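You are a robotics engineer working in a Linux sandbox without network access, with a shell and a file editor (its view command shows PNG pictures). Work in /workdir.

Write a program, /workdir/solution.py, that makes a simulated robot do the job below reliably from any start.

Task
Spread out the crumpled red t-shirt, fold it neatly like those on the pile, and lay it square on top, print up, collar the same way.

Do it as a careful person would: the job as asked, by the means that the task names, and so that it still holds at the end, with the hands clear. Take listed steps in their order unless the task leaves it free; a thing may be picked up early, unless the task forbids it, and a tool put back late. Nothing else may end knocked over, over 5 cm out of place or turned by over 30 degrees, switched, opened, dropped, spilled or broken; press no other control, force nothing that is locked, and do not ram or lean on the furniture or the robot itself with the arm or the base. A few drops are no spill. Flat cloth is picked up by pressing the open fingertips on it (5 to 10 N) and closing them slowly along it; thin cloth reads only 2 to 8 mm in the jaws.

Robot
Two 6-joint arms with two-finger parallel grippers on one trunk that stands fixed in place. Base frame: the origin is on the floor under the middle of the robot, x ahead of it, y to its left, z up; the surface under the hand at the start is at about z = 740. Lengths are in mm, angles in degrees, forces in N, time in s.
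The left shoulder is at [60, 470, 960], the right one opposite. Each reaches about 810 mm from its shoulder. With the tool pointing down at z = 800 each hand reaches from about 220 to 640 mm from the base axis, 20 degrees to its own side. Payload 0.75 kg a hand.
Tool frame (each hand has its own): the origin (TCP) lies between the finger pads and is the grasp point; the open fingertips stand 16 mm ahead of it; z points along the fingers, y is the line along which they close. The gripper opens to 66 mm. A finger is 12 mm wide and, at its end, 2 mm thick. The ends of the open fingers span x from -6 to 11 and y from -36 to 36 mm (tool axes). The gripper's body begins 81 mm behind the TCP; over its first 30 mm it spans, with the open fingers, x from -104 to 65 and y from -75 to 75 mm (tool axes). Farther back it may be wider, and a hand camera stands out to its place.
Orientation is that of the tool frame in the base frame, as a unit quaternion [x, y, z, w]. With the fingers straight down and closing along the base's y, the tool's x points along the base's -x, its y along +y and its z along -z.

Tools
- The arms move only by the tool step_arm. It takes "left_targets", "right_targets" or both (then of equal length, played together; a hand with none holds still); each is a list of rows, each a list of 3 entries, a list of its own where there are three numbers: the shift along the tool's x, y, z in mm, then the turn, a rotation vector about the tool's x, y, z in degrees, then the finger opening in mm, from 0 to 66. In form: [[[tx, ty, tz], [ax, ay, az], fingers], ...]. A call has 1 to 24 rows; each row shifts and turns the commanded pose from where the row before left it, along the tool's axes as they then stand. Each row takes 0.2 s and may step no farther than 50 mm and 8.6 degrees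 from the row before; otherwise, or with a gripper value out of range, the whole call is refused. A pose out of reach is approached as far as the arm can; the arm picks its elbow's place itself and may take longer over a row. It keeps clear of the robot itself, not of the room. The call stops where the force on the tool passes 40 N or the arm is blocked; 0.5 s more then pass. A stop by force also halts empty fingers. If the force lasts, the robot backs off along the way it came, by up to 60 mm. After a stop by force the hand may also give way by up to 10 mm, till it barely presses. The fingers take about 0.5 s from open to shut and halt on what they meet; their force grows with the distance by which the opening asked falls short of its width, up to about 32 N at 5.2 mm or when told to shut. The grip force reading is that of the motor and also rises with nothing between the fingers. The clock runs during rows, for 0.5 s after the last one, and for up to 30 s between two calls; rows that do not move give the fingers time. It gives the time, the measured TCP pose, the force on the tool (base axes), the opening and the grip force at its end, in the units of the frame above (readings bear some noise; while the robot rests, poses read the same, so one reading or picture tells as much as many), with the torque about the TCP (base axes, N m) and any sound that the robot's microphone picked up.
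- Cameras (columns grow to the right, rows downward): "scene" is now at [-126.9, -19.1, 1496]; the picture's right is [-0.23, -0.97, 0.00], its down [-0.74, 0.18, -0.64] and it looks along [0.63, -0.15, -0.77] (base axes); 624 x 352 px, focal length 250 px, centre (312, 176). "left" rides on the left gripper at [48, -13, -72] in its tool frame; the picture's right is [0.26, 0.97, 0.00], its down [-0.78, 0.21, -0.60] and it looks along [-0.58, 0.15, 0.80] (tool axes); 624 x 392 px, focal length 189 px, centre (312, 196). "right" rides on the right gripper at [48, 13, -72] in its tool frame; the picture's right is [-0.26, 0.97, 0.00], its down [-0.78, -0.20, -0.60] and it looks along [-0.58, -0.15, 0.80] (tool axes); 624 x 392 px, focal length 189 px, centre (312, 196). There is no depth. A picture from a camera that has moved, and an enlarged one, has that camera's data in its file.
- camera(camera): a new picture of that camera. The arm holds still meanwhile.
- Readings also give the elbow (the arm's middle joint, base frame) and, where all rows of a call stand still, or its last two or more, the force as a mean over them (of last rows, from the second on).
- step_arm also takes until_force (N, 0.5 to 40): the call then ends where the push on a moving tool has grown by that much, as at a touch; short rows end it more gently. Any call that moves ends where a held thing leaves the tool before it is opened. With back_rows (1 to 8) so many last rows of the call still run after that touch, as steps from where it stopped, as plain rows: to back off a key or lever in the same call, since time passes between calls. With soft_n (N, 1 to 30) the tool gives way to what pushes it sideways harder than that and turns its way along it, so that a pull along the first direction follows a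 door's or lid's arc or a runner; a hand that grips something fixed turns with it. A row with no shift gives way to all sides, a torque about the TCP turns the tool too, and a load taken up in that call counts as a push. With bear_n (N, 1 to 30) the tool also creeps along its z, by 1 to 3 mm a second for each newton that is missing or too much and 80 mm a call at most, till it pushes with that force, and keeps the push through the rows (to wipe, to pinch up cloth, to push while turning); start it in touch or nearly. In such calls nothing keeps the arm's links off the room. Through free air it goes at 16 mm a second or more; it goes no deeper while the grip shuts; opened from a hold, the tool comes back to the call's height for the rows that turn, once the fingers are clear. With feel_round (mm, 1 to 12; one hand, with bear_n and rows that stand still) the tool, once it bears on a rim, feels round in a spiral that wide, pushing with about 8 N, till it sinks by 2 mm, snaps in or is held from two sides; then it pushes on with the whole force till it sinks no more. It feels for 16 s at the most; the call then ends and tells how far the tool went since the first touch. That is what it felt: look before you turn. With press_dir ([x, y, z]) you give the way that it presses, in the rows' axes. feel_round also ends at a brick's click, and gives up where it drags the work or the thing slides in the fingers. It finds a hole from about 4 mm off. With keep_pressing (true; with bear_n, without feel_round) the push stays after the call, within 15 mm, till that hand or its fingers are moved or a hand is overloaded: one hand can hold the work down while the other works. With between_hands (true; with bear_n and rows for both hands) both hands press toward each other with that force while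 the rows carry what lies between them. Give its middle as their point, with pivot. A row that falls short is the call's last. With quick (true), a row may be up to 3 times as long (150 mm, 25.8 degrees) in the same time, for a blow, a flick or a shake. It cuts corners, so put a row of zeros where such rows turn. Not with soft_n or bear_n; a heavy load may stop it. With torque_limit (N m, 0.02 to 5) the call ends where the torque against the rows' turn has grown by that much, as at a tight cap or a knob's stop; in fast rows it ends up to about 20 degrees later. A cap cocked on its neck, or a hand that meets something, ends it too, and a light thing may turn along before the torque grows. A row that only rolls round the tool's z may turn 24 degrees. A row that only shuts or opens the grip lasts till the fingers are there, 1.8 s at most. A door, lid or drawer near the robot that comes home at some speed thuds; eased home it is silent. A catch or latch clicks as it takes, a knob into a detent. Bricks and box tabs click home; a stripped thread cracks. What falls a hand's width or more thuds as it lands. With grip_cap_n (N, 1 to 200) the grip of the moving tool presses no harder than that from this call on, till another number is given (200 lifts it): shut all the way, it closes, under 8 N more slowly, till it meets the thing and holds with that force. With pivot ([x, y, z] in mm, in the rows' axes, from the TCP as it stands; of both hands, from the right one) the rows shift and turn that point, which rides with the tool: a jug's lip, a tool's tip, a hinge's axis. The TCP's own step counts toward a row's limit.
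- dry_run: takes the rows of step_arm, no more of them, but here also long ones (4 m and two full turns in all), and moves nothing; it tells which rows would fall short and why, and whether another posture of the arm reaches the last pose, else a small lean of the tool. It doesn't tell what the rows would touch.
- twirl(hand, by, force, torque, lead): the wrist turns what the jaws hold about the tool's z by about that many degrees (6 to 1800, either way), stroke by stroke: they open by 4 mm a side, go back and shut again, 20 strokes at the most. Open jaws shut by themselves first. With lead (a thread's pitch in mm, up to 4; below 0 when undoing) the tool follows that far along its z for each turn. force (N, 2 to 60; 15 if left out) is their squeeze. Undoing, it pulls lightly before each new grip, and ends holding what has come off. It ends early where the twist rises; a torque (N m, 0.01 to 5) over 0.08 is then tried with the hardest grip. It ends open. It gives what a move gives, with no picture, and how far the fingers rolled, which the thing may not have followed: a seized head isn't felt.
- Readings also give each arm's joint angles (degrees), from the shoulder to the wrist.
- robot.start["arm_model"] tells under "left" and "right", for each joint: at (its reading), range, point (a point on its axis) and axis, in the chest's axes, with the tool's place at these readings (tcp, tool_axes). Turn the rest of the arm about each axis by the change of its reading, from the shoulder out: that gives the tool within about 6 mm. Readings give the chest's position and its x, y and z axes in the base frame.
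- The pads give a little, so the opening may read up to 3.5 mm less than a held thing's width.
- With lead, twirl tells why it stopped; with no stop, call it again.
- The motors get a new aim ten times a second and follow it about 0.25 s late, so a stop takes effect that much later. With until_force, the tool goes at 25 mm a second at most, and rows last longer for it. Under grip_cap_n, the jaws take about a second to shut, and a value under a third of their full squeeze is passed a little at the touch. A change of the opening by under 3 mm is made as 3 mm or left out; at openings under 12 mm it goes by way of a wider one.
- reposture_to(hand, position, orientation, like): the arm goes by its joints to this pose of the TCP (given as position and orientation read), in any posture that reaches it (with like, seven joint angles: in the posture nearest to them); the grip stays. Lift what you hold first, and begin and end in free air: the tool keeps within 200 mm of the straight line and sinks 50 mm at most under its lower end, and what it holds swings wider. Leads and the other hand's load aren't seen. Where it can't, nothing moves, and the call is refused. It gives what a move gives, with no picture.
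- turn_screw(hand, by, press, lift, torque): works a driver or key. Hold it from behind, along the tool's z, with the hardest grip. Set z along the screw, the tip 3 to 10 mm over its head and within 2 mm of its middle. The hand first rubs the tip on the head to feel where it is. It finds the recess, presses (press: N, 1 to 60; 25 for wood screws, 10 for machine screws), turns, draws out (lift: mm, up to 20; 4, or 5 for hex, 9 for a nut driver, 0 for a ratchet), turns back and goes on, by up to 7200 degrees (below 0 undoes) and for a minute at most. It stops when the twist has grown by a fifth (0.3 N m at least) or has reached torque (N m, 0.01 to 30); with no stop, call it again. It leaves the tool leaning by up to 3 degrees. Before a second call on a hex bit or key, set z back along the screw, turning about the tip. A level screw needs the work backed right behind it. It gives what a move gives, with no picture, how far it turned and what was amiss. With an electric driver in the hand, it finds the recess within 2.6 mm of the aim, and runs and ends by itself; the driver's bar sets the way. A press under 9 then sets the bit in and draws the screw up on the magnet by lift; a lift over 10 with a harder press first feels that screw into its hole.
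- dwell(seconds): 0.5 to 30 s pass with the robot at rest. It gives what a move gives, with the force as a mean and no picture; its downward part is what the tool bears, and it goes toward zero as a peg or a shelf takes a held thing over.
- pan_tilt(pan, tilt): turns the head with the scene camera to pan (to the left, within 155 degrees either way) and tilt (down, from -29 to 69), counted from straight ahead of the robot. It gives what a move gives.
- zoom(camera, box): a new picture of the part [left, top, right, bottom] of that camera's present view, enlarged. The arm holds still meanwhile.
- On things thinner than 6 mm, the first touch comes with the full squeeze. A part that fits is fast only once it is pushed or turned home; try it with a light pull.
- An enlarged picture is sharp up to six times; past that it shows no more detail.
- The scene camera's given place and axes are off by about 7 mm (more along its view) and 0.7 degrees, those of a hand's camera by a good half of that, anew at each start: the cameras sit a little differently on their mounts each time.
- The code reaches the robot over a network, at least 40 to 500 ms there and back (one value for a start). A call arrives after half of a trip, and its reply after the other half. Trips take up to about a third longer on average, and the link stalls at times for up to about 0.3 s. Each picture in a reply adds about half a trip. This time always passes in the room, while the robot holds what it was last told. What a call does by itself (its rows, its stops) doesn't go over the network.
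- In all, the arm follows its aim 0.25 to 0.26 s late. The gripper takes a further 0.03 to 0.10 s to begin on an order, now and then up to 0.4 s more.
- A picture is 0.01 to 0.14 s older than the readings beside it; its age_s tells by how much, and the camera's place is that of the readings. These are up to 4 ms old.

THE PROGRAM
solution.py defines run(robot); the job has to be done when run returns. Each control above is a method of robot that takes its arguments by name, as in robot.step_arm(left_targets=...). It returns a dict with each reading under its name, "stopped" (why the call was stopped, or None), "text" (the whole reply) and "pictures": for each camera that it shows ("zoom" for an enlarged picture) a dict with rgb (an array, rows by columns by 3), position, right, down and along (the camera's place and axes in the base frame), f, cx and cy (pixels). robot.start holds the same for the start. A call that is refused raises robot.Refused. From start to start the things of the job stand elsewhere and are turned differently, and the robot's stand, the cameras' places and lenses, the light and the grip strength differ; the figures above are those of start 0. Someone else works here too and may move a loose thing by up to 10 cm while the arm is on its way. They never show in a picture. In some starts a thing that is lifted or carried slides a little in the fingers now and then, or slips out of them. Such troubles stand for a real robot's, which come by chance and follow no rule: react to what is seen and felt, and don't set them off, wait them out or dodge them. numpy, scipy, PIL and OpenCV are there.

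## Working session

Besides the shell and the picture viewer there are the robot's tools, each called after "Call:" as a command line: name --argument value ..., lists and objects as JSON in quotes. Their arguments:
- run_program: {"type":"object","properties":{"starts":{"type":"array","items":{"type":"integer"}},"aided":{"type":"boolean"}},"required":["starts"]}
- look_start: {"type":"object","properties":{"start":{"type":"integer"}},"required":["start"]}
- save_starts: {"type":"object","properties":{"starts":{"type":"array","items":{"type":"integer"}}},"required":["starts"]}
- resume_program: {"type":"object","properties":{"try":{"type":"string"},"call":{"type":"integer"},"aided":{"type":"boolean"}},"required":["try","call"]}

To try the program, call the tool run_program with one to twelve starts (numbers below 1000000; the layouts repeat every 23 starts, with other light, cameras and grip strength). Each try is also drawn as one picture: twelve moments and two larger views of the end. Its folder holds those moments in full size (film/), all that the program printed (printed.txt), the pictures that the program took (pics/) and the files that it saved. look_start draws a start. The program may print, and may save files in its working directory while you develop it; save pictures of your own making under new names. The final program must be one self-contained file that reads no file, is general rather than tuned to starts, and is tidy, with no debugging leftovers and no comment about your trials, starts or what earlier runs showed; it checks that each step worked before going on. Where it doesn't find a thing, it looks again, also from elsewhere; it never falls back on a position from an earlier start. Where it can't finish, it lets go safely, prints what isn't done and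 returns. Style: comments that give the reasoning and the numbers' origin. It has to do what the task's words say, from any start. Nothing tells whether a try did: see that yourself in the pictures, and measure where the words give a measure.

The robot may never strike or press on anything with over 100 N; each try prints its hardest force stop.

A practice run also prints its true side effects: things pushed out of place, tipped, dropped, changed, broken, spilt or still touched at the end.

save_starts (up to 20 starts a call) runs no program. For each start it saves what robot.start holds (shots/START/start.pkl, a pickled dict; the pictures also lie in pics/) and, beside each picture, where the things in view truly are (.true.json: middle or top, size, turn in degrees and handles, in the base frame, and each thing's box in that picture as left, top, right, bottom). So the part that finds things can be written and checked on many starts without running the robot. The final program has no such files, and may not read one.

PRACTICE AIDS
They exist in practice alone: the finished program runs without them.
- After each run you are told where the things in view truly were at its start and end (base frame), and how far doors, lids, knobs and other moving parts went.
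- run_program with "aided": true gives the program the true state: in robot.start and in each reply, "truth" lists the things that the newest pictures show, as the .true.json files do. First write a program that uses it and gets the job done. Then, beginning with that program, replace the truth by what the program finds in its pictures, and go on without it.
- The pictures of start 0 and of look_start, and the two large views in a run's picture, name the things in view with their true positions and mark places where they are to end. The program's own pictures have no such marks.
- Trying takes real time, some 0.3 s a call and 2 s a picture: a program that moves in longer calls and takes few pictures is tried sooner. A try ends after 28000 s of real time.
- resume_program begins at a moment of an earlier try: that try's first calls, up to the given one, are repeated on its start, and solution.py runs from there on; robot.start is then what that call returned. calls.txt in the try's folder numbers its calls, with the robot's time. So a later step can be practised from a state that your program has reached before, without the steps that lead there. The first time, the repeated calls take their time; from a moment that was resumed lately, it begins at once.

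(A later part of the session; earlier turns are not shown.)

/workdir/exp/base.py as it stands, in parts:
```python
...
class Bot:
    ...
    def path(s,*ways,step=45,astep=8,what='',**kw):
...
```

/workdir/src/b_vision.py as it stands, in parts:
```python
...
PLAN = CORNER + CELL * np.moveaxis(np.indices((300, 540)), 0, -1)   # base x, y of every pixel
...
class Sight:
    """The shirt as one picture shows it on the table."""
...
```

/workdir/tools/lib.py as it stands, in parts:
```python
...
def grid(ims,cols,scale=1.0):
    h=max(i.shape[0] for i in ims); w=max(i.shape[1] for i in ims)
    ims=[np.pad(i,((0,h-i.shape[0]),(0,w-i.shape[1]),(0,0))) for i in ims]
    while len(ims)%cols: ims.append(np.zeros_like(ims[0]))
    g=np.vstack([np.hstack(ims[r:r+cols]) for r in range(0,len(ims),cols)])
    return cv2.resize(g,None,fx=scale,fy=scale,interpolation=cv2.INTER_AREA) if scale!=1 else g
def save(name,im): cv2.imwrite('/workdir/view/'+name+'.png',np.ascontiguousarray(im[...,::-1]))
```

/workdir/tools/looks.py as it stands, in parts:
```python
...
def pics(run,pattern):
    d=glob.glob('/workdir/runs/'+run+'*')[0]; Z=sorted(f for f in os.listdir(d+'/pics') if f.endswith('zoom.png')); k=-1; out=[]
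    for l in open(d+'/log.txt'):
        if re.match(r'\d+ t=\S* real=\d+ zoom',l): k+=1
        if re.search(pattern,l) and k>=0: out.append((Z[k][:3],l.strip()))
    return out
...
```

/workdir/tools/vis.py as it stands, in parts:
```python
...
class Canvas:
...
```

```bash
cd /workdir && cat tools/see.py tools/end.py tools/looks.py tools/multi.py; ls runs/047_start31* | head -30
```

```text
# usage: see.py cols k RUN:PIC ... [box=x0,x1,y0,y1] [z=..]
import sys; sys.path.insert(0,'/workdir/tools'); from vis import *
A=[a for a in sys.argv[3:] if '=' not in a]; O=dict(a.split('=') for a in sys.argv[3:] if '=' in a)
x0,x1,y0,y1=eval(O.get('box','200,740,-280,330'))
save('a',grid([Canvas(pic(a),z=float(O.get('z',746)),label=a,k=float(sys.argv[2]),x0=x0,x1=x1,y0=y0,y1=y1).im for a in A],int(sys.argv[1])))
# usage: end.py RUN...  last packet on the table, and on the pile
import sys; sys.path.insert(0,'/workdir/tools')
from lib import *
ims=[]
for r in sys.argv[1:]:
    d=glob.glob('/workdir/runs/'+r+'*')[0]
    f=cv2.imread(d+'/film.png')[600:,:,::-1]; z=cv2.imread(sorted(glob.glob(d+'/pics/*zoom.png'))[-1])[...,::-1]
    z=cv2.resize(z,(int(z.shape[1]*400/z.shape[0]),400)); im=np.hstack([z[:,:620],f[:,640:]]).copy(); cv2.putText(im,r,(4,20),0,0.7,(255,255,0),2); ims.append(im)
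save('a',np.vstack(ims))
# usage: looks.py RUN cols pattern  -> pictures taken just before log lines that match
import sys; sys.path.insert(0,'/workdir/tools'); from vis import *
import re
S.LOG=lambda *a:0
def pics(run,pattern):
    d=glob.glob('/workdir/runs/'+run+'*')[0]; Z=sorted(f for f in os.listdir(d+'/pics') if f.endswith('zoom.png')); k=-1; out=[]
    for l in open(d+'/log.txt'):
        if re.match(r'\d+ t=\S* real=\d+ zoom',l): k+=1
        if re.search(pattern,l) and k>=0: out.append((Z[k][:3],l.strip()))
    return out
if __name__=='__main__':
    run=sys.argv[1]; ims=[]; L=pics(run,sys.argv[3]); L=eval('L['+(sys.argv[4] if len(sys.argv)>4 else ':')+']')
    for n,l in L:
        p=pic(run+':'+n); g=S.Sight(p); c=Canvas(p,label=n+' '+l[:5],k=1.9,x1=760,y0=-300,y1=380)
        if l.startswith('spread'):
            m=g.find_seams()
            for h,col in zip(S.HANDS,((0,255,0),(0,0,255))):
                if m: c.dot(m[h],col,4)
        ims.append(c.im)
    save('a',grid(ims,int(sys.argv[2])))
import sys; sys.path.insert(0,'/workdir/tools')
from lib import *
# usage: multi.py cols scale RUN:from[:to] ...
ims=[]
for a in sys.argv[3:]:
    r,lo,hi=(a.split(':')+['999'])[:3]
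    for f in sorted(glob.glob(f'/workdir/runs/{r}*/pics/*.png')):
        n=int(os.path.basename(f).split('_')[0])
        if int(lo)<=n<=int(hi) and n>0:
            im=cv2.imread(f)[...,::-1].copy(); cv2.putText(im,f'{r}:{n}',(4,20),0,0.7,(255,255,0),2); ims.append(im)
save('a',grid(ims,int(sys.argv[1]),float(sys.argv[2]))); print(len(ims))
calls.txt
film
film.png
log.txt
pics
printed.txt
solution.py
state.pkl
```

```bash
cd /workdir && python tools/end.py 047_start31 047_start39; ls runs/047_start31/pics | tail -22 | tr '\n' ' '; echo; ls runs/047_start39/pics | tail -30 | tr '\n' ' '; cat tools/vis.py; for r in runs/047*; do grep "truth\|green" $r/log.txt | tail -8 | cut -c1-400; done
```

```text
156_zoom.json 156_zoom.png 159_zoom.json 159_zoom.png 160_left.json 160_left.png 161_right.json 161_right.png 167_zoom.json 167_zoom.png 176_zoom.json 176_zoom.png 179_scene.json 179_scene.png 180_zoom.json 180_zoom.png 182_scene.json 182_scene.png 183_zoom.json 183_zoom.png 187_zoom.json 187_zoom.png 
154_zoom.json 154_zoom.png 155_left.json 155_left.png 156_right.json 156_right.png 164_left.json 164_left.png 172_left.json 172_left.png 178_zoom.json 178_zoom.png 187_zoom.json 187_zoom.png 189_scene.json 189_scene.png 190_zoom.json 190_zoom.png 192_scene.json 192_scene.png 193_zoom.json 193_zoom.png 197_zoom.json 197_zoom.png 200_scene.json 200_scene.png 201_zoom.json 201_zoom.png 203_scene.json 203_scene.png import sys; sys.path.insert(0,'/workdir/tools'); sys.path.insert(0,'/workdir')
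from lib import load,grid,save,glob,np,cv2
import time,types,os,pickle
S=types.ModuleType('S'); exec(''.join(open(f).read() for f in sorted(glob.glob('/workdir/src/[a-c]_*.py'))),S.__dict__)
def pic(a,fix=None):
    f=glob.glob('/workdir/runs/'+a.replace(':','*/pics/')+'*.png')[0]; d=load(f); st=os.path.dirname(f)+'/../state.pkl'
    if fix is None and os.path.exists(st): fix=S.Rot.from_rotvec(pickle.load(open(st,'rb'))['fix'])
    return S.Picture(d) if fix is None else S.Picture(d,fix)
class Canvas:
    def __init__(s,p,z=744,x0=200,x1=740,y0=-280,y1=400,k=1.25,label=''):
        s.x1,s.y1,s.k=x1,y1,k
        X,Y=np.meshgrid(np.arange(x1,x0,-k),np.arange(y1,y0,-k),indexing='ij'); s.im=p.sample(np.dstack([X,Y,X*0+z]))
        for x in range(-1000,1000,50):
            for y in range(-1000,1000,50): s.dot([x,y],(0,255,255),2 if x%100==0 and y%100==0 else 1)
        for x in range(300,800,100): cv2.putText(s.im,str(x),(1,s.px([x,0])[1]+4),0,.4,(255,255,255),1)
        for y in range(-500,600,100): cv2.putText(s.im,str(y),(s.px([0,y])[0]-12,s.im.shape[0]-3),0,.4,(255,255,255),1)
        cv2.putText(s.im,label,(30,14),0,.5,(255,255,0),1)
    def px(s,p): return (int(round((s.y1-p[1])/s.k)),int(round((s.x1-p[0])/s.k)))
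    def dot(s,p,c=(255,255,255),r=1): cv2.circle(s.im,s.px(p),r,c,-1)
    def poly(s,P,c=(255,255,255)): cv2.polylines(s.im,[np.array([s.px(p) for p in P])],True,c,1)
def yoke(p,label='',**k):
    t=time.time(); g=S.Sight(p); t1=time.time(); f=g.find_yoke(); m=g.matches(f)
    print(label,'%.2f %.2f s'%(t1-t,time.time()-t1),f.origin.round(),round(f.heading),'yoke %.2f neck %.2f all %.2f'%(m[S.YOKE].mean(),m[S.NECK].mean(),m.mean()),'print',S.area(g.printed),'area',S.area(g.mask))
    c=Canvas(p,label=label,**k); c.poly(S.outline(g.mask),(0,0,255))
    for e,ok in zip(f.place(*S.EDGE.T),m): c.dot(e,(0,255,0) if ok else (255,255,255))
    return c.im
if __name__=='__main__':
    save('a',grid([yoke(pic(a),a) for a in sys.argv[2:]],int(sys.argv[1])))
     truth [[445, -185, 811], [428, -228, 815], [380, -230, 832], [426, -201, 817]] neck [494, -187, 804] open 0.29 top 846.0 centre [380.0, -223.0, 819.0] corners [[519, -261, 812], [459, -106, 806], [277, -151, 812], [322, -342, 821]]
     truth [[445, -185, 811], [428, -228, 815], [380, -230, 832], [426, -201, 817]] neck [494, -187, 804] open 0.29 top 846.0 centre [380.0, -223.0, 819.0] corners [[519, -261, 812], [459, -106, 806], [277, -151, 812], [322, -342, 821]]
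     truth [[445, -185, 811], [428, -228, 815], [380, -230, 832], [426, -201, 817]] neck [494, -187, 804] open 0.29 top 846.0 centre [380.0, -223.0, 819.0] corners [[519, -261, 812], [459, -106, 806], [277, -151, 812], [322, -342, 821]]
     truth [[445, -185, 811], [428, -228, 815], [380, -230, 832], [426, -201, 817]] neck [494, -187, 804] open 0.29 top 846.0 centre [380.0, -223.0, 819.0] corners [[519, -261, 812], [459, -106, 806], [277, -151, 812], [322, -342, 821]]
     truth [[466, -323, 810], [439, -358, 815], [392, -348, 832], [444, -332, 816]] neck [517, -337, 804] open 0.29 top 846.0 centre [395.0, -341.0, 819.0] corners [[519, -414, 811], [503, -249, 806], [313, -245, 812], [307, -442, 820]]
     green [411.0, -333.0, 792.0] -94.0
     truth [[466, -323, 810], [439, -358, 815], [392, -348, 832], [444, -332, 816]] neck [517, -337, 804] open 0.29 top 846.0 centre [395.0, -341.0, 819.0] corners [[519, -414, 811], [503, -249, 806], [313, -245, 812], [307, -442, 820]]
     truth [[466, -323, 810], [439, -358, 815], [392, -348, 832], [444, -332, 816]] neck [517, -337, 804] open 0.29 top 846.0 centre [395.0, -341.0, 819.0] corners [[519, -414, 811], [503, -249, 806], [313, -245, 812], [307, -442, 820]]
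     green [327.0, -347.0, 792.0] -86.0
     truth [[305, -299, 804], [387, -399, 814], [314, -357, 804], [212, -306, 803]] neck [410, -340, 804] open 0.29 top 859.0 centre [289.0, -369.0, 820.0] corners [[427, -432, 812], [404, -285, 805], [189, -304, 848], [240, -481, 794]]
     truth [[305, -299, 804], [387, -399, 814], [314, -357, 804], [212, -306, 803]] neck [410, -340, 804] open 0.29 top 859.0 centre [289.0, -369.0, 820.0] corners [[427, -432, 812], [404, -285, 805], [189, -304, 848], [240, -481, 794]]
     truth [[305, -299, 804], [387, -399, 814], [314, -357, 804], [212, -306, 803]] neck [410, -340, 804] open 0.29 top 859.0 centre [289.0, -369.0, 820.0] corners [[427, -432, 812], [404, -285, 805], [189, -304, 848], [240, -481, 794]]
     truth [[305, -299, 804], [387, -399, 814], [314, -357, 804], [212, -306, 803]] neck [410, -340, 804] open 0.29 top 859.0 centre [289.0, -369.0, 820.0] corners [[427, -432, 812], [404, -285, 805], [189, -304, 848], [240, -481, 794]]
     truth [[305, -299, 804], [387, -399, 814], [314, -357, 804], [212, -306, 803]] neck [410, -340, 804] open 0.29 top 859.0 centre [289.0, -369.0, 820.0] corners [[427, -432, 812], [404, -285, 805], [189, -304, 848], [240, -481, 794]]
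     truth [[305, -299, 804], [387, -399, 814], [314, -357, 804], [212, -306, 803]] neck [410, -340, 804] open 0.29 top 859.0 centre [289.0, -369.0, 820.0] corners [[427, -432, 812], [404, -285, 805], [189, -304, 848], [240, -481, 794]]
     truth [[305, -299, 804], [387, -399, 814], [314, -357, 804], [212, -306, 803]] neck [410, -340, 804] open 0.29 top 859.0 centre [289.0, -369.0, 820.0] corners [[427, -432, 812], [404, -285, 805], [189, -304, 848], [240, -481, 794]]
```

View /workdir/view/a.png

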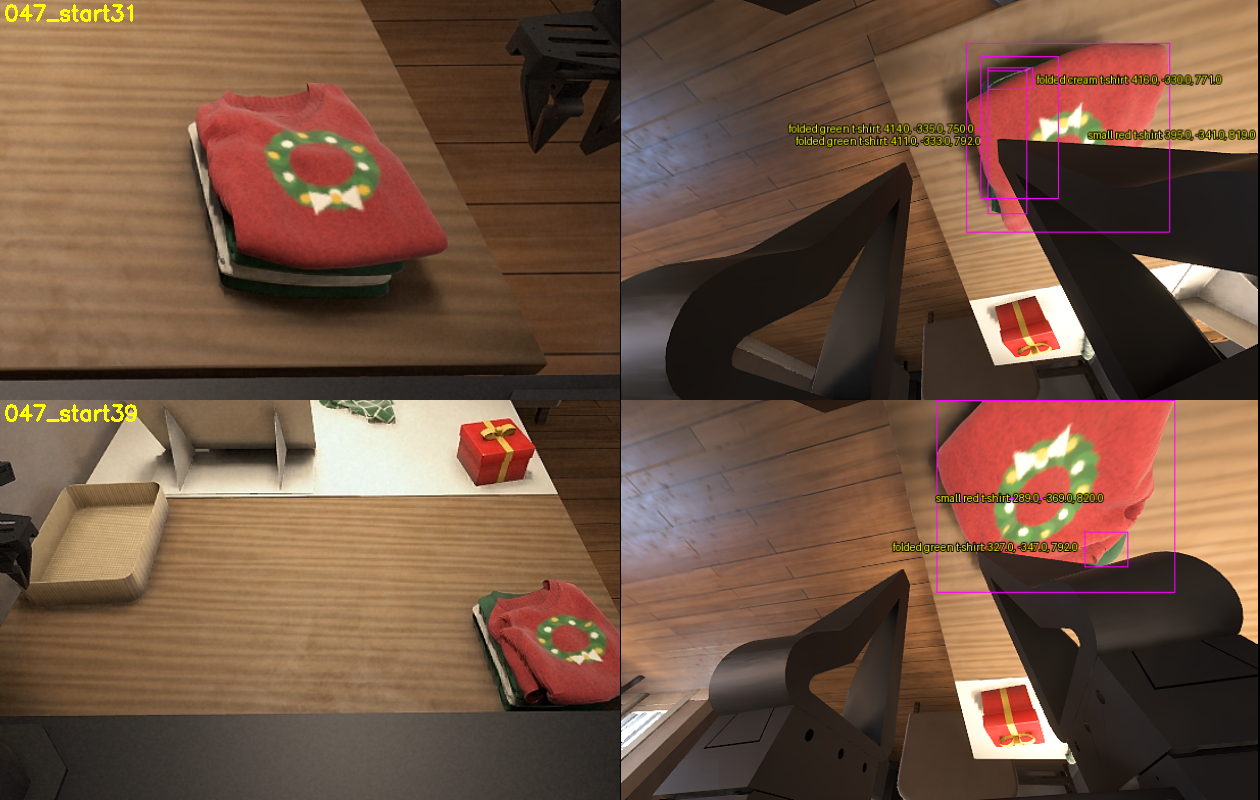

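```bash
cd /workdir && cat > tools/tr.py <<'E'
import sys; sys.path.insert(0,'/workdir/tools'); from looks import *
ims=[]
for run in sys.argv[1:]:
    P=pics(run,'^packet')[-1][0]; O=pics(run,'^on pile'); H=[n for n,l in pics(run,'^pile at') if n>P][0]
    p=pic(run+':'+P); g=S.Sight(p,753); c=S.PLAN[g.mask].mean(0)
    ims.append(Canvas(p,z=753,x0=c[0]-170,x1=c[0]+170,y0=c[1]-160,y1=c[1]+160,k=0.8,label=run+' '+P).im)
    h=pic(run+':'+H).rgb; ims.append(cv2.resize(h,(int(h.shape[1]*425/h.shape[0]),425))[:,:400].copy())
    p=pic(run+':'+O[-1][0]); g=S.Sight(p,814); c=S.PLAN[g.mask].mean(0)
    ims.append(Canvas(p,z=814,x0=c[0]-170,x1=c[0]+170,y0=c[1]-160,y1=c[1]+160,k=0.8,label=run+' '+O[-1][0]).im)
save('a',grid(ims,3))
E
python tools/tr.py 047_start31 047_start39
```

```text
(no output)
```

View /workdir/view/a.png

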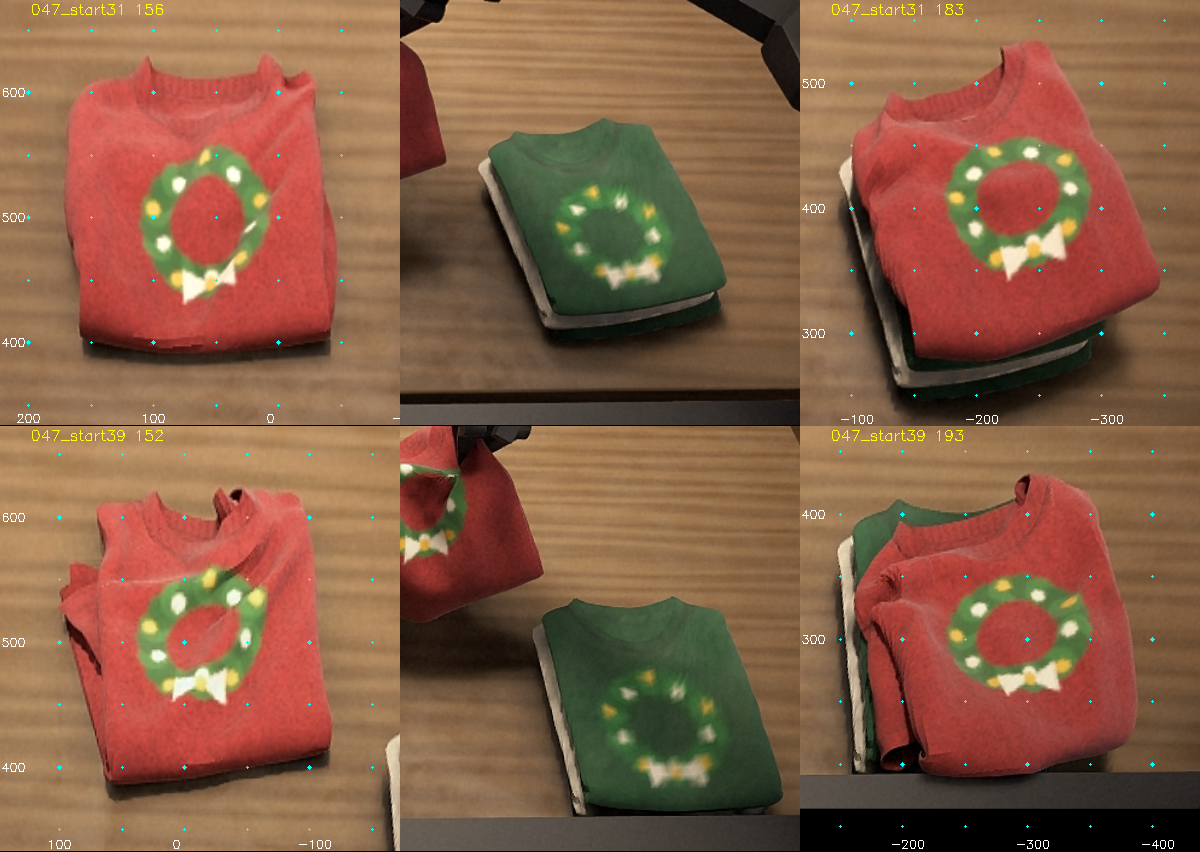

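```bash
cd /workdir && for r in runs/047*; do echo == $r; grep -v "truth\|green\|^hover\|^chain" $r/log.txt | awk '/^line/{f=1} /^packet/{exit} f' | grep -v "camera HOVER\|zoom" | tail -42 | cut -c1-230; done
cat > tools/half.py <<'E'
import sys; sys.path.insert(0,'/workdir/tools'); from looks import *
ims=[]
for run in sys.argv[1:]:
    for n,z in ((pics(run,'^strip')[-1][0],748),(pics(run,'^length')[-1][0],746),(pics(run,'^packet')[0][0],753)):
        ims.append(Canvas(pic(run+':'+n),z=z,x0=220,x1=720,y0=-160,y1=220,k=1.1,label=run+' '+n).im)
save('a',grid(ims,3))
E
python tools/half.py 047_start31 047_start39
```

```text
== runs/047_start31
   widths [(20, -120, 102), (75, -113, 143), (130, -104, 111), (185, -99, 84), (240, -91, 88), (295, -90, 89), (350, -89, 88), (405, -66, 85)]
strip [658.  40.] 179.1 length 428.0 top 97.0 all 153.0
hem left 122.22412448314445 -13.594162753111226
83 t=141.5 real=4 step_arm pinch<tuck_hem | l [619, 144, 787] F[-11, 4, 2] gap 30.5/0 w[36, 61, -85]
86 t=144.2 real=12 step_arm press_and_shut<pinch | l [626, 139, 758] F[7, -2, 14] gap 29.9/1 w[39, 57, -88]
87 t=146.2 real=17 step_arm press_and_shut<pinch | l [624, 138, 757] F[-6, 2, 10] gap 2.8/4 w[39, 57, -88]
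88 t=147.2 real=6 step_arm press_and_shut<pinch | l [624, 138, 757] F[-4, 2, 11] gap 2.8/4 w[39, 57, -88]
89 t=148.3 real=10 step_arm press_and_shut<pinch | l [624, 138, 757] F[-4, 3, 10] gap 2.8/4 w[39, 57, -88]
90 t=150.8 real=18 step_arm carry<turn_over | l [624, 90, 759] F[14, -5, 6] gap 1.9/30 w[44, 48, -91]
91 t=152.8 real=13 step_arm wipe_off<tuck_hem | l [616, 92, 780] F[-9, 5, -1] gap 23.9/0 w[37, 57, -82]
92 t=156.8 real=6 step_arm step_aside<wipe_off | l [303, 466, 979] F[9, 0, 1] gap 39.9/0 w[1, 77, 0]
   widths [(20, -84, 104), (75, -86, 151), (130, -95, 120), (185, -94, 87), (240, -91, 92), (295, -90, 91), (350, -87, 90), (405, -63, 83)]
strip [660.  44.] 179.1 length 424.0 top 93.0 all 161.0
hem right 160.64220211903933 53.84092836342522
94 t=161.2 real=4 step_arm pinch<tuck_hem | r [602, -95, 793] F[5, 2, 3] gap 36.9/0 w[-10, 59, 42]
97 t=163.7 real=5 step_arm press_and_shut<pinch | r [602, -96, 747] F[-12, -10, 10] gap 36.9/0 w[-11, 53, 43]
98 t=165.7 real=14 step_arm press_and_shut<pinch | r [605, -94, 746] F[7, 5, 9] gap 3.0/30 w[-11, 52, 44]
99 t=167.7 real=15 step_arm carry<turn_over | r [615, -7, 762] F[3, 4, 2] gap 3.0/30 w[-27, 28, 67]
100 t=169.5 real=10 step_arm wipe_off<tuck_hem | r [607, 15, 764] F[-3, -3, -4] gap 24.0/0 w[-31, 26, 72]
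101 t=173.7 real=7 step_arm step_aside<wipe_off | r [301, -467, 978] F[7, 1, 0] gap 40.0/0 w[1, 77, 0]
   widths [(20, -81, 91), (75, -84, 95), (130, -93, 96), (185, -94, 87), (240, -91, 92), (295, -90, 91), (350, -89, 90), (405, -67, 85)]
strip [664.  43.] 179.1 length 428.0 top 93.0 all 97.0
hem left 85.30799084198483 77.8929742586352
hem right 96.83174713151925 84.90124444058992
   widths [(20, -81, 92), (75, -84, 95), (130, -93, 96), (185, -94, 87), (240, -91, 92), (295, -90, 91), (350, -89, 90), (405, -67, 85)]
strip [665.  44.] 179.1 length 428.0 top 93.0 all 97.0
demand the sides are not folded in neatly True
104 t=179.5 real=4 step_arm pinch<fold_in_half | l [286, 120, 790] F[0, 0, 3] gap 34.9/0 w[44, 39, -116] | r [267, -24, 791] F[-2, -5, 2] gap 35.0/0 w[39, 39, -97]
108 t=182.3 real=3 step_arm press_and_shut<pinch | l [284, 121, 755] F[2, -1, 3] gap 34.9/0 w[50, 35, -124] | r [266, -24, 754] F[-3, -5, 3] gap 35.0/0 w[43, 35, -103]
109 t=183.3 real=5 step_arm press_and_shut<pinch | l [284, 121, 752] F[0, 3, 9] gap 35.1/1 w[51, 35, -125] | r [266, -24, 746] F[-4, -6, 3] gap 35.0/0 w[44, 34, -104]
110 t=184.3 real=5 step_arm press_and_shut<pinch | l [284, 121, 752] F[-1, 5, 12] gap 35.4/2 w[51, 35, -125] | r [266, -23, 743] F[-4, -7, 7] gap 34.9/0 w[45, 34, -105]
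111 t=185.8 real=9 step_arm press_and_shut<pinch | l [285, 119, 753] F[-1, 3, 13] gap 3.2/30 w[52, 34, -125] | r [268, -19, 743] F[-2, -4, 9] gap 4.2/11 w[46, 33, -106]
112 t=187.4 real=9 step_arm carry<fold_in_half | l [219, 114, 858] F[4, -7, -3] gap 3.0/30 w[19, 33, -67] | r [215, -15, 857] F[4, 9, -3] gap 3.9/10 w[12, 37, -51]
length back 59.505438801429136 hem [572.83515546  54.68485393] end [583.83367054  54.50411668] heading -0.9414497647589997 -0.9414497647589997
114 t=189.3 real=8 step_arm carry<steer | l [303, 133, 868] F[-4, 5, 0] gap 3.0/30 w[20, 36, -69] | r [299, -14, 870] F[-6, -8, 0] gap 3.9/10 w[12, 42, -50]
115 t=191.0 real=9 step_arm carry<steer | l [414, 130, 866] F[-7, 5, 0] gap 3.0/30 w[17, 42, -62] | r [412, -15, 866] F[-8, -9, 0] gap 3.9/10 w[10, 49, -43]
116 t=192.4 real=7 step_arm carry<steer | l [519, 129, 860] F[-9, 6, -1] gap 3.0/30 w[13, 49, -49] | r [517, -16, 861] F[-12, -12, -2] gap 3.9/10 w[7, 62, -33]
117 t=193.7 real=6 step_arm carry<steer | l [550, 127, 825] F[-11, 7, 1] gap 2.9/30 w[11, 48, -41] | r [548, -18, 825] F[-14, -12, 0] gap 3.9/10 w[6, 54, -26]
118 t=194.9 real=6 step_arm carry<steer | l [572, 127, 791] F[-11, 6, 1] gap 2.9/30 w[9, 47, -35] | r [571, -16, 791] F[-12, -9, 2] gap 3.9/10 w[5, 46, -22]
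119 t=196.0 real=6 step_arm carry<steer | l [585, 127, 761] F[-12, 6, 2] gap 2.9/30 w[9, 46, -35] | r [586, -16, 767] F[2, 3, 2] gap 3.9/10 w[7, 37, -24]
120 t=197.8 real=14 step_arm wipe_off<fold_in_half | l [628, 133, 794] F[-14, 6, 0] gap 23.9/0 w[9, 60, -36] | r [623, -27, 785] F[-10, -7, 0] gap 23.8/0 w[10, 41, -28]
121 t=201.6 real=5 step_arm step_aside<wipe_off | l [303, 468, 978] F[7, 2, 2] gap 39.9/0 w[1, 76, 0] | r [303, -468, 977] F[7, -1, 2] gap 39.8/0 w[1, 76, -1]
== runs/047_start39
78 t=123.0 real=8 step_arm press_and_shut<pinch | l [613, 144, 744] F[-11, 6, 10] gap 45.6/0 w[-2, 57, 35]
79 t=124.3 real=7 step_arm press_and_shut<pinch | l [614, 144, 740] F[-5, 3, 9] gap 0.0/24 w[-2, 56, 35]
80 t=125.6 real=8 step_arm pinch<tuck_hem | l [614, 136, 745] F[1, -4, 10] gap 52.8/0 w[-2, 56, 35]
81 t=127.4 real=10 step_arm pinch<tuck_hem | l [608, 138, 793] F[2, -1, 4] gap 53.8/0 w[-2, 68, 36]
83 t=129.2 real=3 step_arm press_and_shut<pinch | l [609, 137, 744] F[6, -4, 10] gap 53.8/0 w[-2, 57, 36]
84 t=130.7 real=10 step_arm press_and_shut<pinch | l [611, 139, 741] F[7, -3, 8] gap 13.7/0 w[-3, 56, 36]
85 t=131.7 real=8 step_arm press_and_shut<pinch | l [611, 139, 741] F[-13, 9, 7] gap 4.3/3 w[-3, 56, 36]
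86 t=132.7 real=7 step_arm press_and_shut<pinch | l [611, 139, 741] F[-12, 8, 7] gap 4.3/2 w[-3, 56, 36]
87 t=134.7 real=18 step_arm carry<turn_over | l [628, 89, 758] F[-9, 7, 2] gap 2.9/24 w[-4, 48, 40]
88 t=136.5 real=11 step_arm wipe_off<tuck_hem | l [624, 63, 763] F[-2, 1, -4] gap 23.9/0 w[-5, 43, 44]
89 t=140.1 real=7 step_arm step_aside<wipe_off | l [303, 467, 977] F[8, 0, 0] gap 40.0/0 w[1, 76, 0]
   widths [(20, -79, 125), (75, -77, 116), (130, -78, 106), (185, -80, 99), (240, -85, 95), (295, -87, 88), (350, -90, 88), (405, -90, 85)]
strip [679.  33.] -177.4 length 437.0 top 97.0 all 125.0
hem right 125.00207001729497 2.652280453925195
91 t=144.3 real=3 step_arm pinch<tuck_hem | r [640, -73, 790] F[-11, -6, 3] gap 30.0/0 w[26, 37, -46]
94 t=146.5 real=5 step_arm press_and_shut<pinch | r [648, -68, 759] F[3, 2, 10] gap 30.0/0 w[33, 30, -54]
95 t=148.0 real=9 step_arm press_and_shut<pinch | r [648, -67, 757] F[0, 1, 9] gap 2.8/6 w[33, 29, -54]
96 t=150.0 real=14 step_arm carry<turn_over | r [621, -17, 764] F[4, 1, 3] gap 2.4/5 w[25, 28, -43]
97 t=156.8 real=63 step_arm wipe_off<tuck_hem | r [612, -25, 768] F[-2, -1, -4] gap 24.4/0 w[20, 34, -38]
98 t=160.6 real=9 step_arm step_aside<wipe_off | r [304, -466, 978] F[7, 0, 1] gap 40.5/0 w[1, 77, -1]
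   widths [(20, -93, 73), (75, -83, 84), (130, -82, 99), (185, -82, 99), (240, -87, 96), (295, -89, 92), (350, -88, 87), (405, -86, 65)]
strip [674.  29.] -177.4 length 424.0 top 98.0 all 101.0
hem left 92.23855349027491 19.93313515258606
hem right 87.01290458573482 84.189767320982
   widths [(20, -93, 72), (75, -84, 83), (130, -82, 99), (185, -83, 98), (240, -87, 96), (295, -89, 91), (350, -90, 87), (405, -87, 68)]
strip [675.  28.] -177.4 length 427.0 top 97.0 all 100.0
demand the sides are not folded in neatly True
101 t=166.3 real=4 step_arm pinch<fold_in_half | l [275, 82, 792] F[1, 0, 3] gap 35.0/0 w[44, 37, -107] | r [293, -58, 794] F[1, 0, 4] gap 35.4/0 w[40, 43, -107]
105 t=168.7 real=3 step_arm press_and_shut<pinch | l [274, 82, 755] F[-1, 2, 4] gap 35.0/0 w[50, 33, -114] | r [293, -58, 755] F[3, 2, 4] gap 35.6/0 w[44, 38, -114]
106 t=169.7 real=7 step_arm press_and_shut<pinch | l [273, 82, 749] F[-1, 2, 4] gap 35.0/0 w[51, 32, -116] | r [293, -58, 751] F[1, 0, 8] gap 35.4/0 w[45, 38, -114]
107 t=170.7 real=8 step_arm press_and_shut<pinch | l [274, 81, 748] F[-2, 4, 9] gap 35.0/0 w[52, 32, -116] | r [293, -58, 751] F[-1, -3, 12] gap 35.6/0 w[45, 38, -114]
108 t=172.5 real=17 step_arm press_and_shut<pinch | l [275, 79, 746] F[-3, 3, 10] gap 5.7/4 w[53, 31, -118] | r [294, -56, 752] F[-1, -2, 11] gap 3.9/24 w[46, 38, -115]
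109 t=174.1 real=15 step_arm carry<fold_in_half | l [212, 73, 857] F[4, -8, -3] gap 2.0/24 w[14, 33, -55] | r [219, -56, 858] F[4, 8, -4] gap 3.5/24 w[17, 36, -63]
length back 70.14826056374409 hem [571.2831669   -2.14502598] end [582.27168054  -1.6424645 ] heading 2.6186071630766037 2.6186071630766037
111 t=176.0 real=10 step_arm carry<steer | l [297, 60, 869] F[-5, 7, 1] gap 2.0/24 w[13, 38, -52] | r [302, -87, 870] F[-6, -7, 0] gap 3.4/24 w[18, 39, -66]
112 t=177.6 real=11 step_arm carry<steer | l [408, 61, 866] F[-8, 7, 1] gap 2.0/24 w[11, 44, -46] | r [415, -80, 868] F[-8, -8, 0] gap 3.4/24 w[16, 45, -57]
113 t=179.3 real=10 step_arm carry<steer | l [517, 67, 862] F[-12, 11, -1] gap 2.0/24 w[8, 53, -36] | r [522, -75, 862] F[-13, -12, -1] gap 3.4/24 w[11, 55, -44]
114 t=180.6 real=7 step_arm carry<steer | l [543, 70, 823] F[-10, 10, 2] gap 2.0/24 w[6, 52, -28] | r [549, -75, 823] F[-14, -11, 0] gap 3.4/24 w[9, 54, -37]
115 t=181.9 real=8 step_arm carry<steer | l [568, 69, 790] F[-14, 13, 1] gap 2.0/24 w[4, 52, -21] | r [574, -74, 790] F[-16, -13, 0] gap 3.4/24 w[7, 54, -30]
116 t=183.0 real=8 step_arm carry<steer | l [577, 67, 763] F[-7, 7, 4] gap 2.0/24 w[4, 52, -22] | r [586, -72, 762] F[-6, -5, 3] gap 3.4/24 w[9, 50, -32]
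117 t=185.0 real=9 step_arm wipe_off<fold_in_half | l [611, 77, 773] F[-2, 2, -5] gap 23.9/0 w[5, 53, -25] | r [625, -78, 783] F[-10, -6, -1] gap 24.4/0 w[10, 52, -35]
118 t=188.6 real=7 step_arm step_aside<wipe_off | l [303, 467, 978] F[6, 0, 2] gap 39.9/0 w[1, 77, -1] | r [302, -467, 978] F[8, 0, 1] gap 40.5/0 w[2, 77, -1]
```

View /workdir/view/a.png

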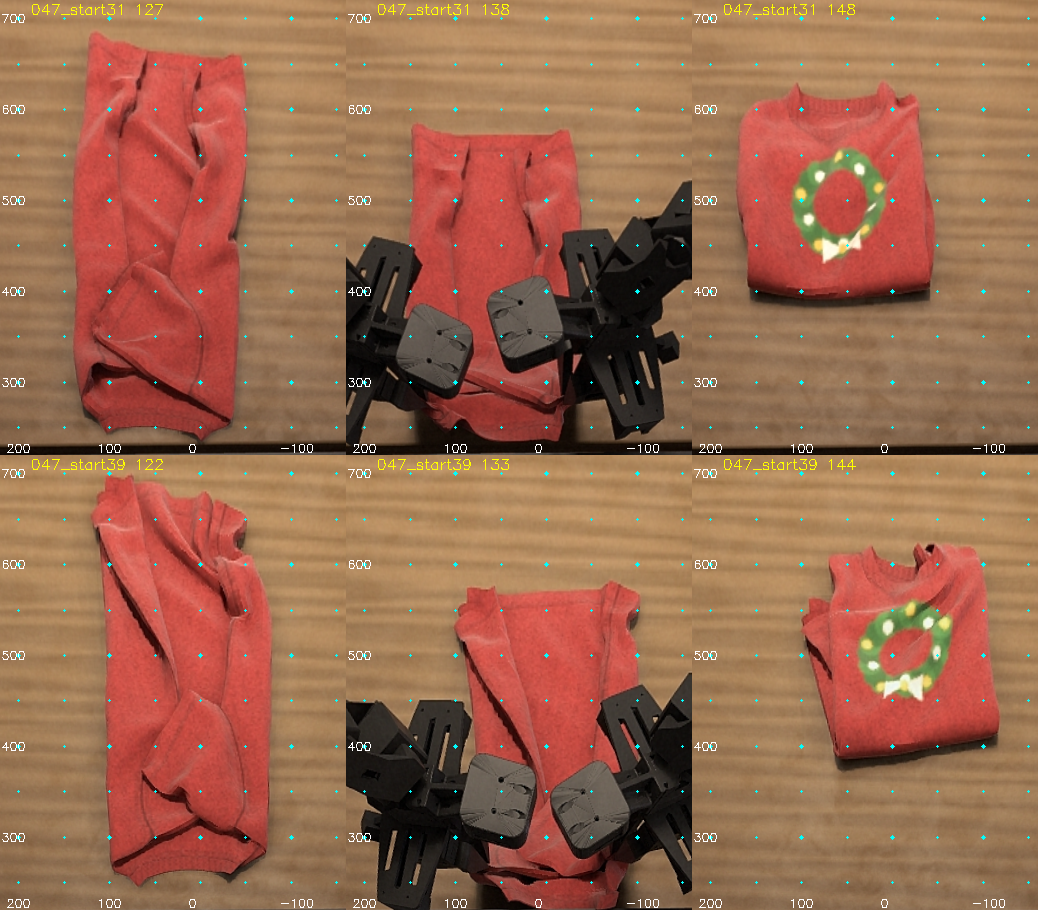

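```bash
cd /workdir && ls runs | tail -16 | tr '\n' ' '; for r in runs/04[2-7]*; do echo $r $(grep -c "^length" $r/log.txt) $(grep "^packet" $r/log.txt | head -1); done
cat > tools/half.py <<'E'
import sys; sys.path.insert(0,'/workdir/tools'); from looks import *
ims=[]
for run in sys.argv[1:]:
    for n,z in ((pics(run,'^strip')[-1][0],748),(pics(run,'^length')[-1][0],746),(pics(run,'^packet')[0][0],753)):
        ims.append(Canvas(pic(run+':'+n),z=z,x0=220,x1=720,y0=-130,y1=200,k=1.35,label=run+' '+n).im)
save('a',grid(ims,6))
E
python tools/half.py 044_start0 044_start20 045_start13 045_start14 046_start30 046_start39 2>&1 | tail -3
```

```text
039_start0 040_start4 041_start22 041_start8 042_start12 042_start3 043_start16 043_start7 044_start0 044_start20 045_start13 045_start14 046_start30 046_start39 047_start31 047_start39 runs/042_start12 1 packet [555. -4.] 12.0 [193. 245.] out 6.07810703220477 print 3524.0
runs/042_start3 0
runs/043_start16 1 packet [535. -20.] 12.7 [181. 224.] out 5.69682057750957 print 3064.0
runs/043_start7 1 packet [500. -40.] 5.3 [194. 216.] out 4.236255632917178 print 3756.0
runs/044_start0 1 packet [494. 19.] 4.2 [183. 219.] out 4.442449209558447 print 3204.0
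runs/044_start20 1 packet [484. -3.] 3.2 [175. 207.] out 20.736704219377543 print 3524.0
runs/045_start13 1 packet [520. 35.] 14.5 [184. 218.] out 3.173117332557254 print 3768.0
runs/045_start14 1 packet [478. 53.] -4.5 [177. 207.] out 19.197105553251262 print 3264.0
runs/046_start30 1 packet [482. 57.] -1.2 [182. 212.] out 2.540060204129759 print 3292.0
runs/046_start39 0
runs/047_start31 1 packet [504. 64.] 6.1 [205. 225.] out 4.877999757773338 print 3084.0
runs/047_start39 1 packet [503. -11.] 7.1 [193. 218.] out 11.165762235885367 print 3644.0
    for n,z in ((pics(run,'^strip')[-1][0],748),(pics(run,'^length')[-1][0],746),(pics(run,'^packet')[0][0],753)):
                 ~~~~~~~~~~~~~~~~~~^^^^
IndexError: list index out of range
```

```bash
cd /workdir && python tools/half.py 042_start12 043_start16 043_start7 044_start0 044_start20 045_start13 045_start14 046_start30 2>&1 | tail -3
```

```text
(no output)
```

View /workdir/view/a.png

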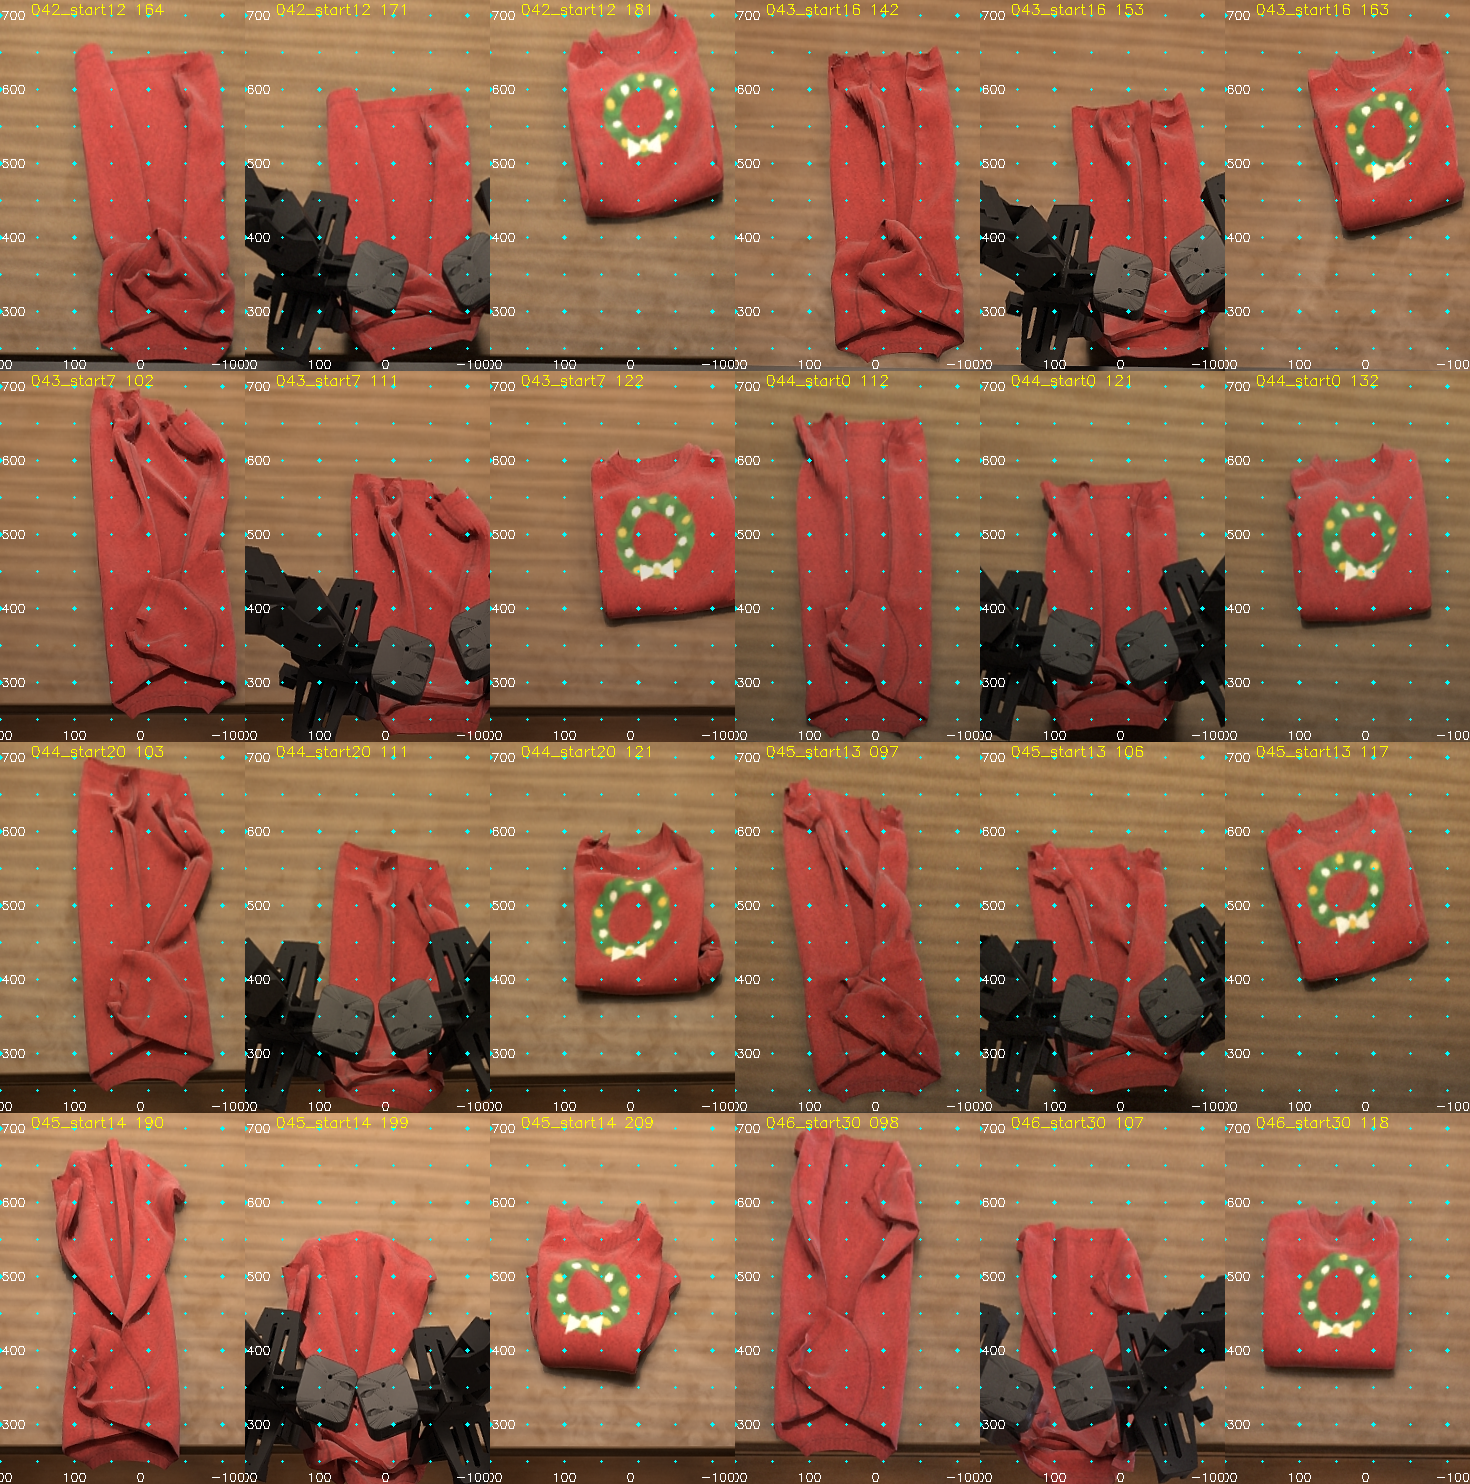

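```bash
cd /workdir && python - <<'E'
import sys; sys.path.insert(0,'tools')
from lib import *
fs=[glob.glob(f'runs/047_start39/pics/{n}_*.png')[0] for n in (155,164,172,156)]+[glob.glob(f'runs/047_start31/pics/{n}_*.png')[0] for n in (160,161)]
ims=[]
for f in fs:
    im=cv2.imread(f)[...,::-1].copy(); cv2.putText(im,f[5:],(4,20),0,0.6,(255,255,0),2); ims.append(im)
save('a',grid(ims,2))
E
```

```text
(no output)
```

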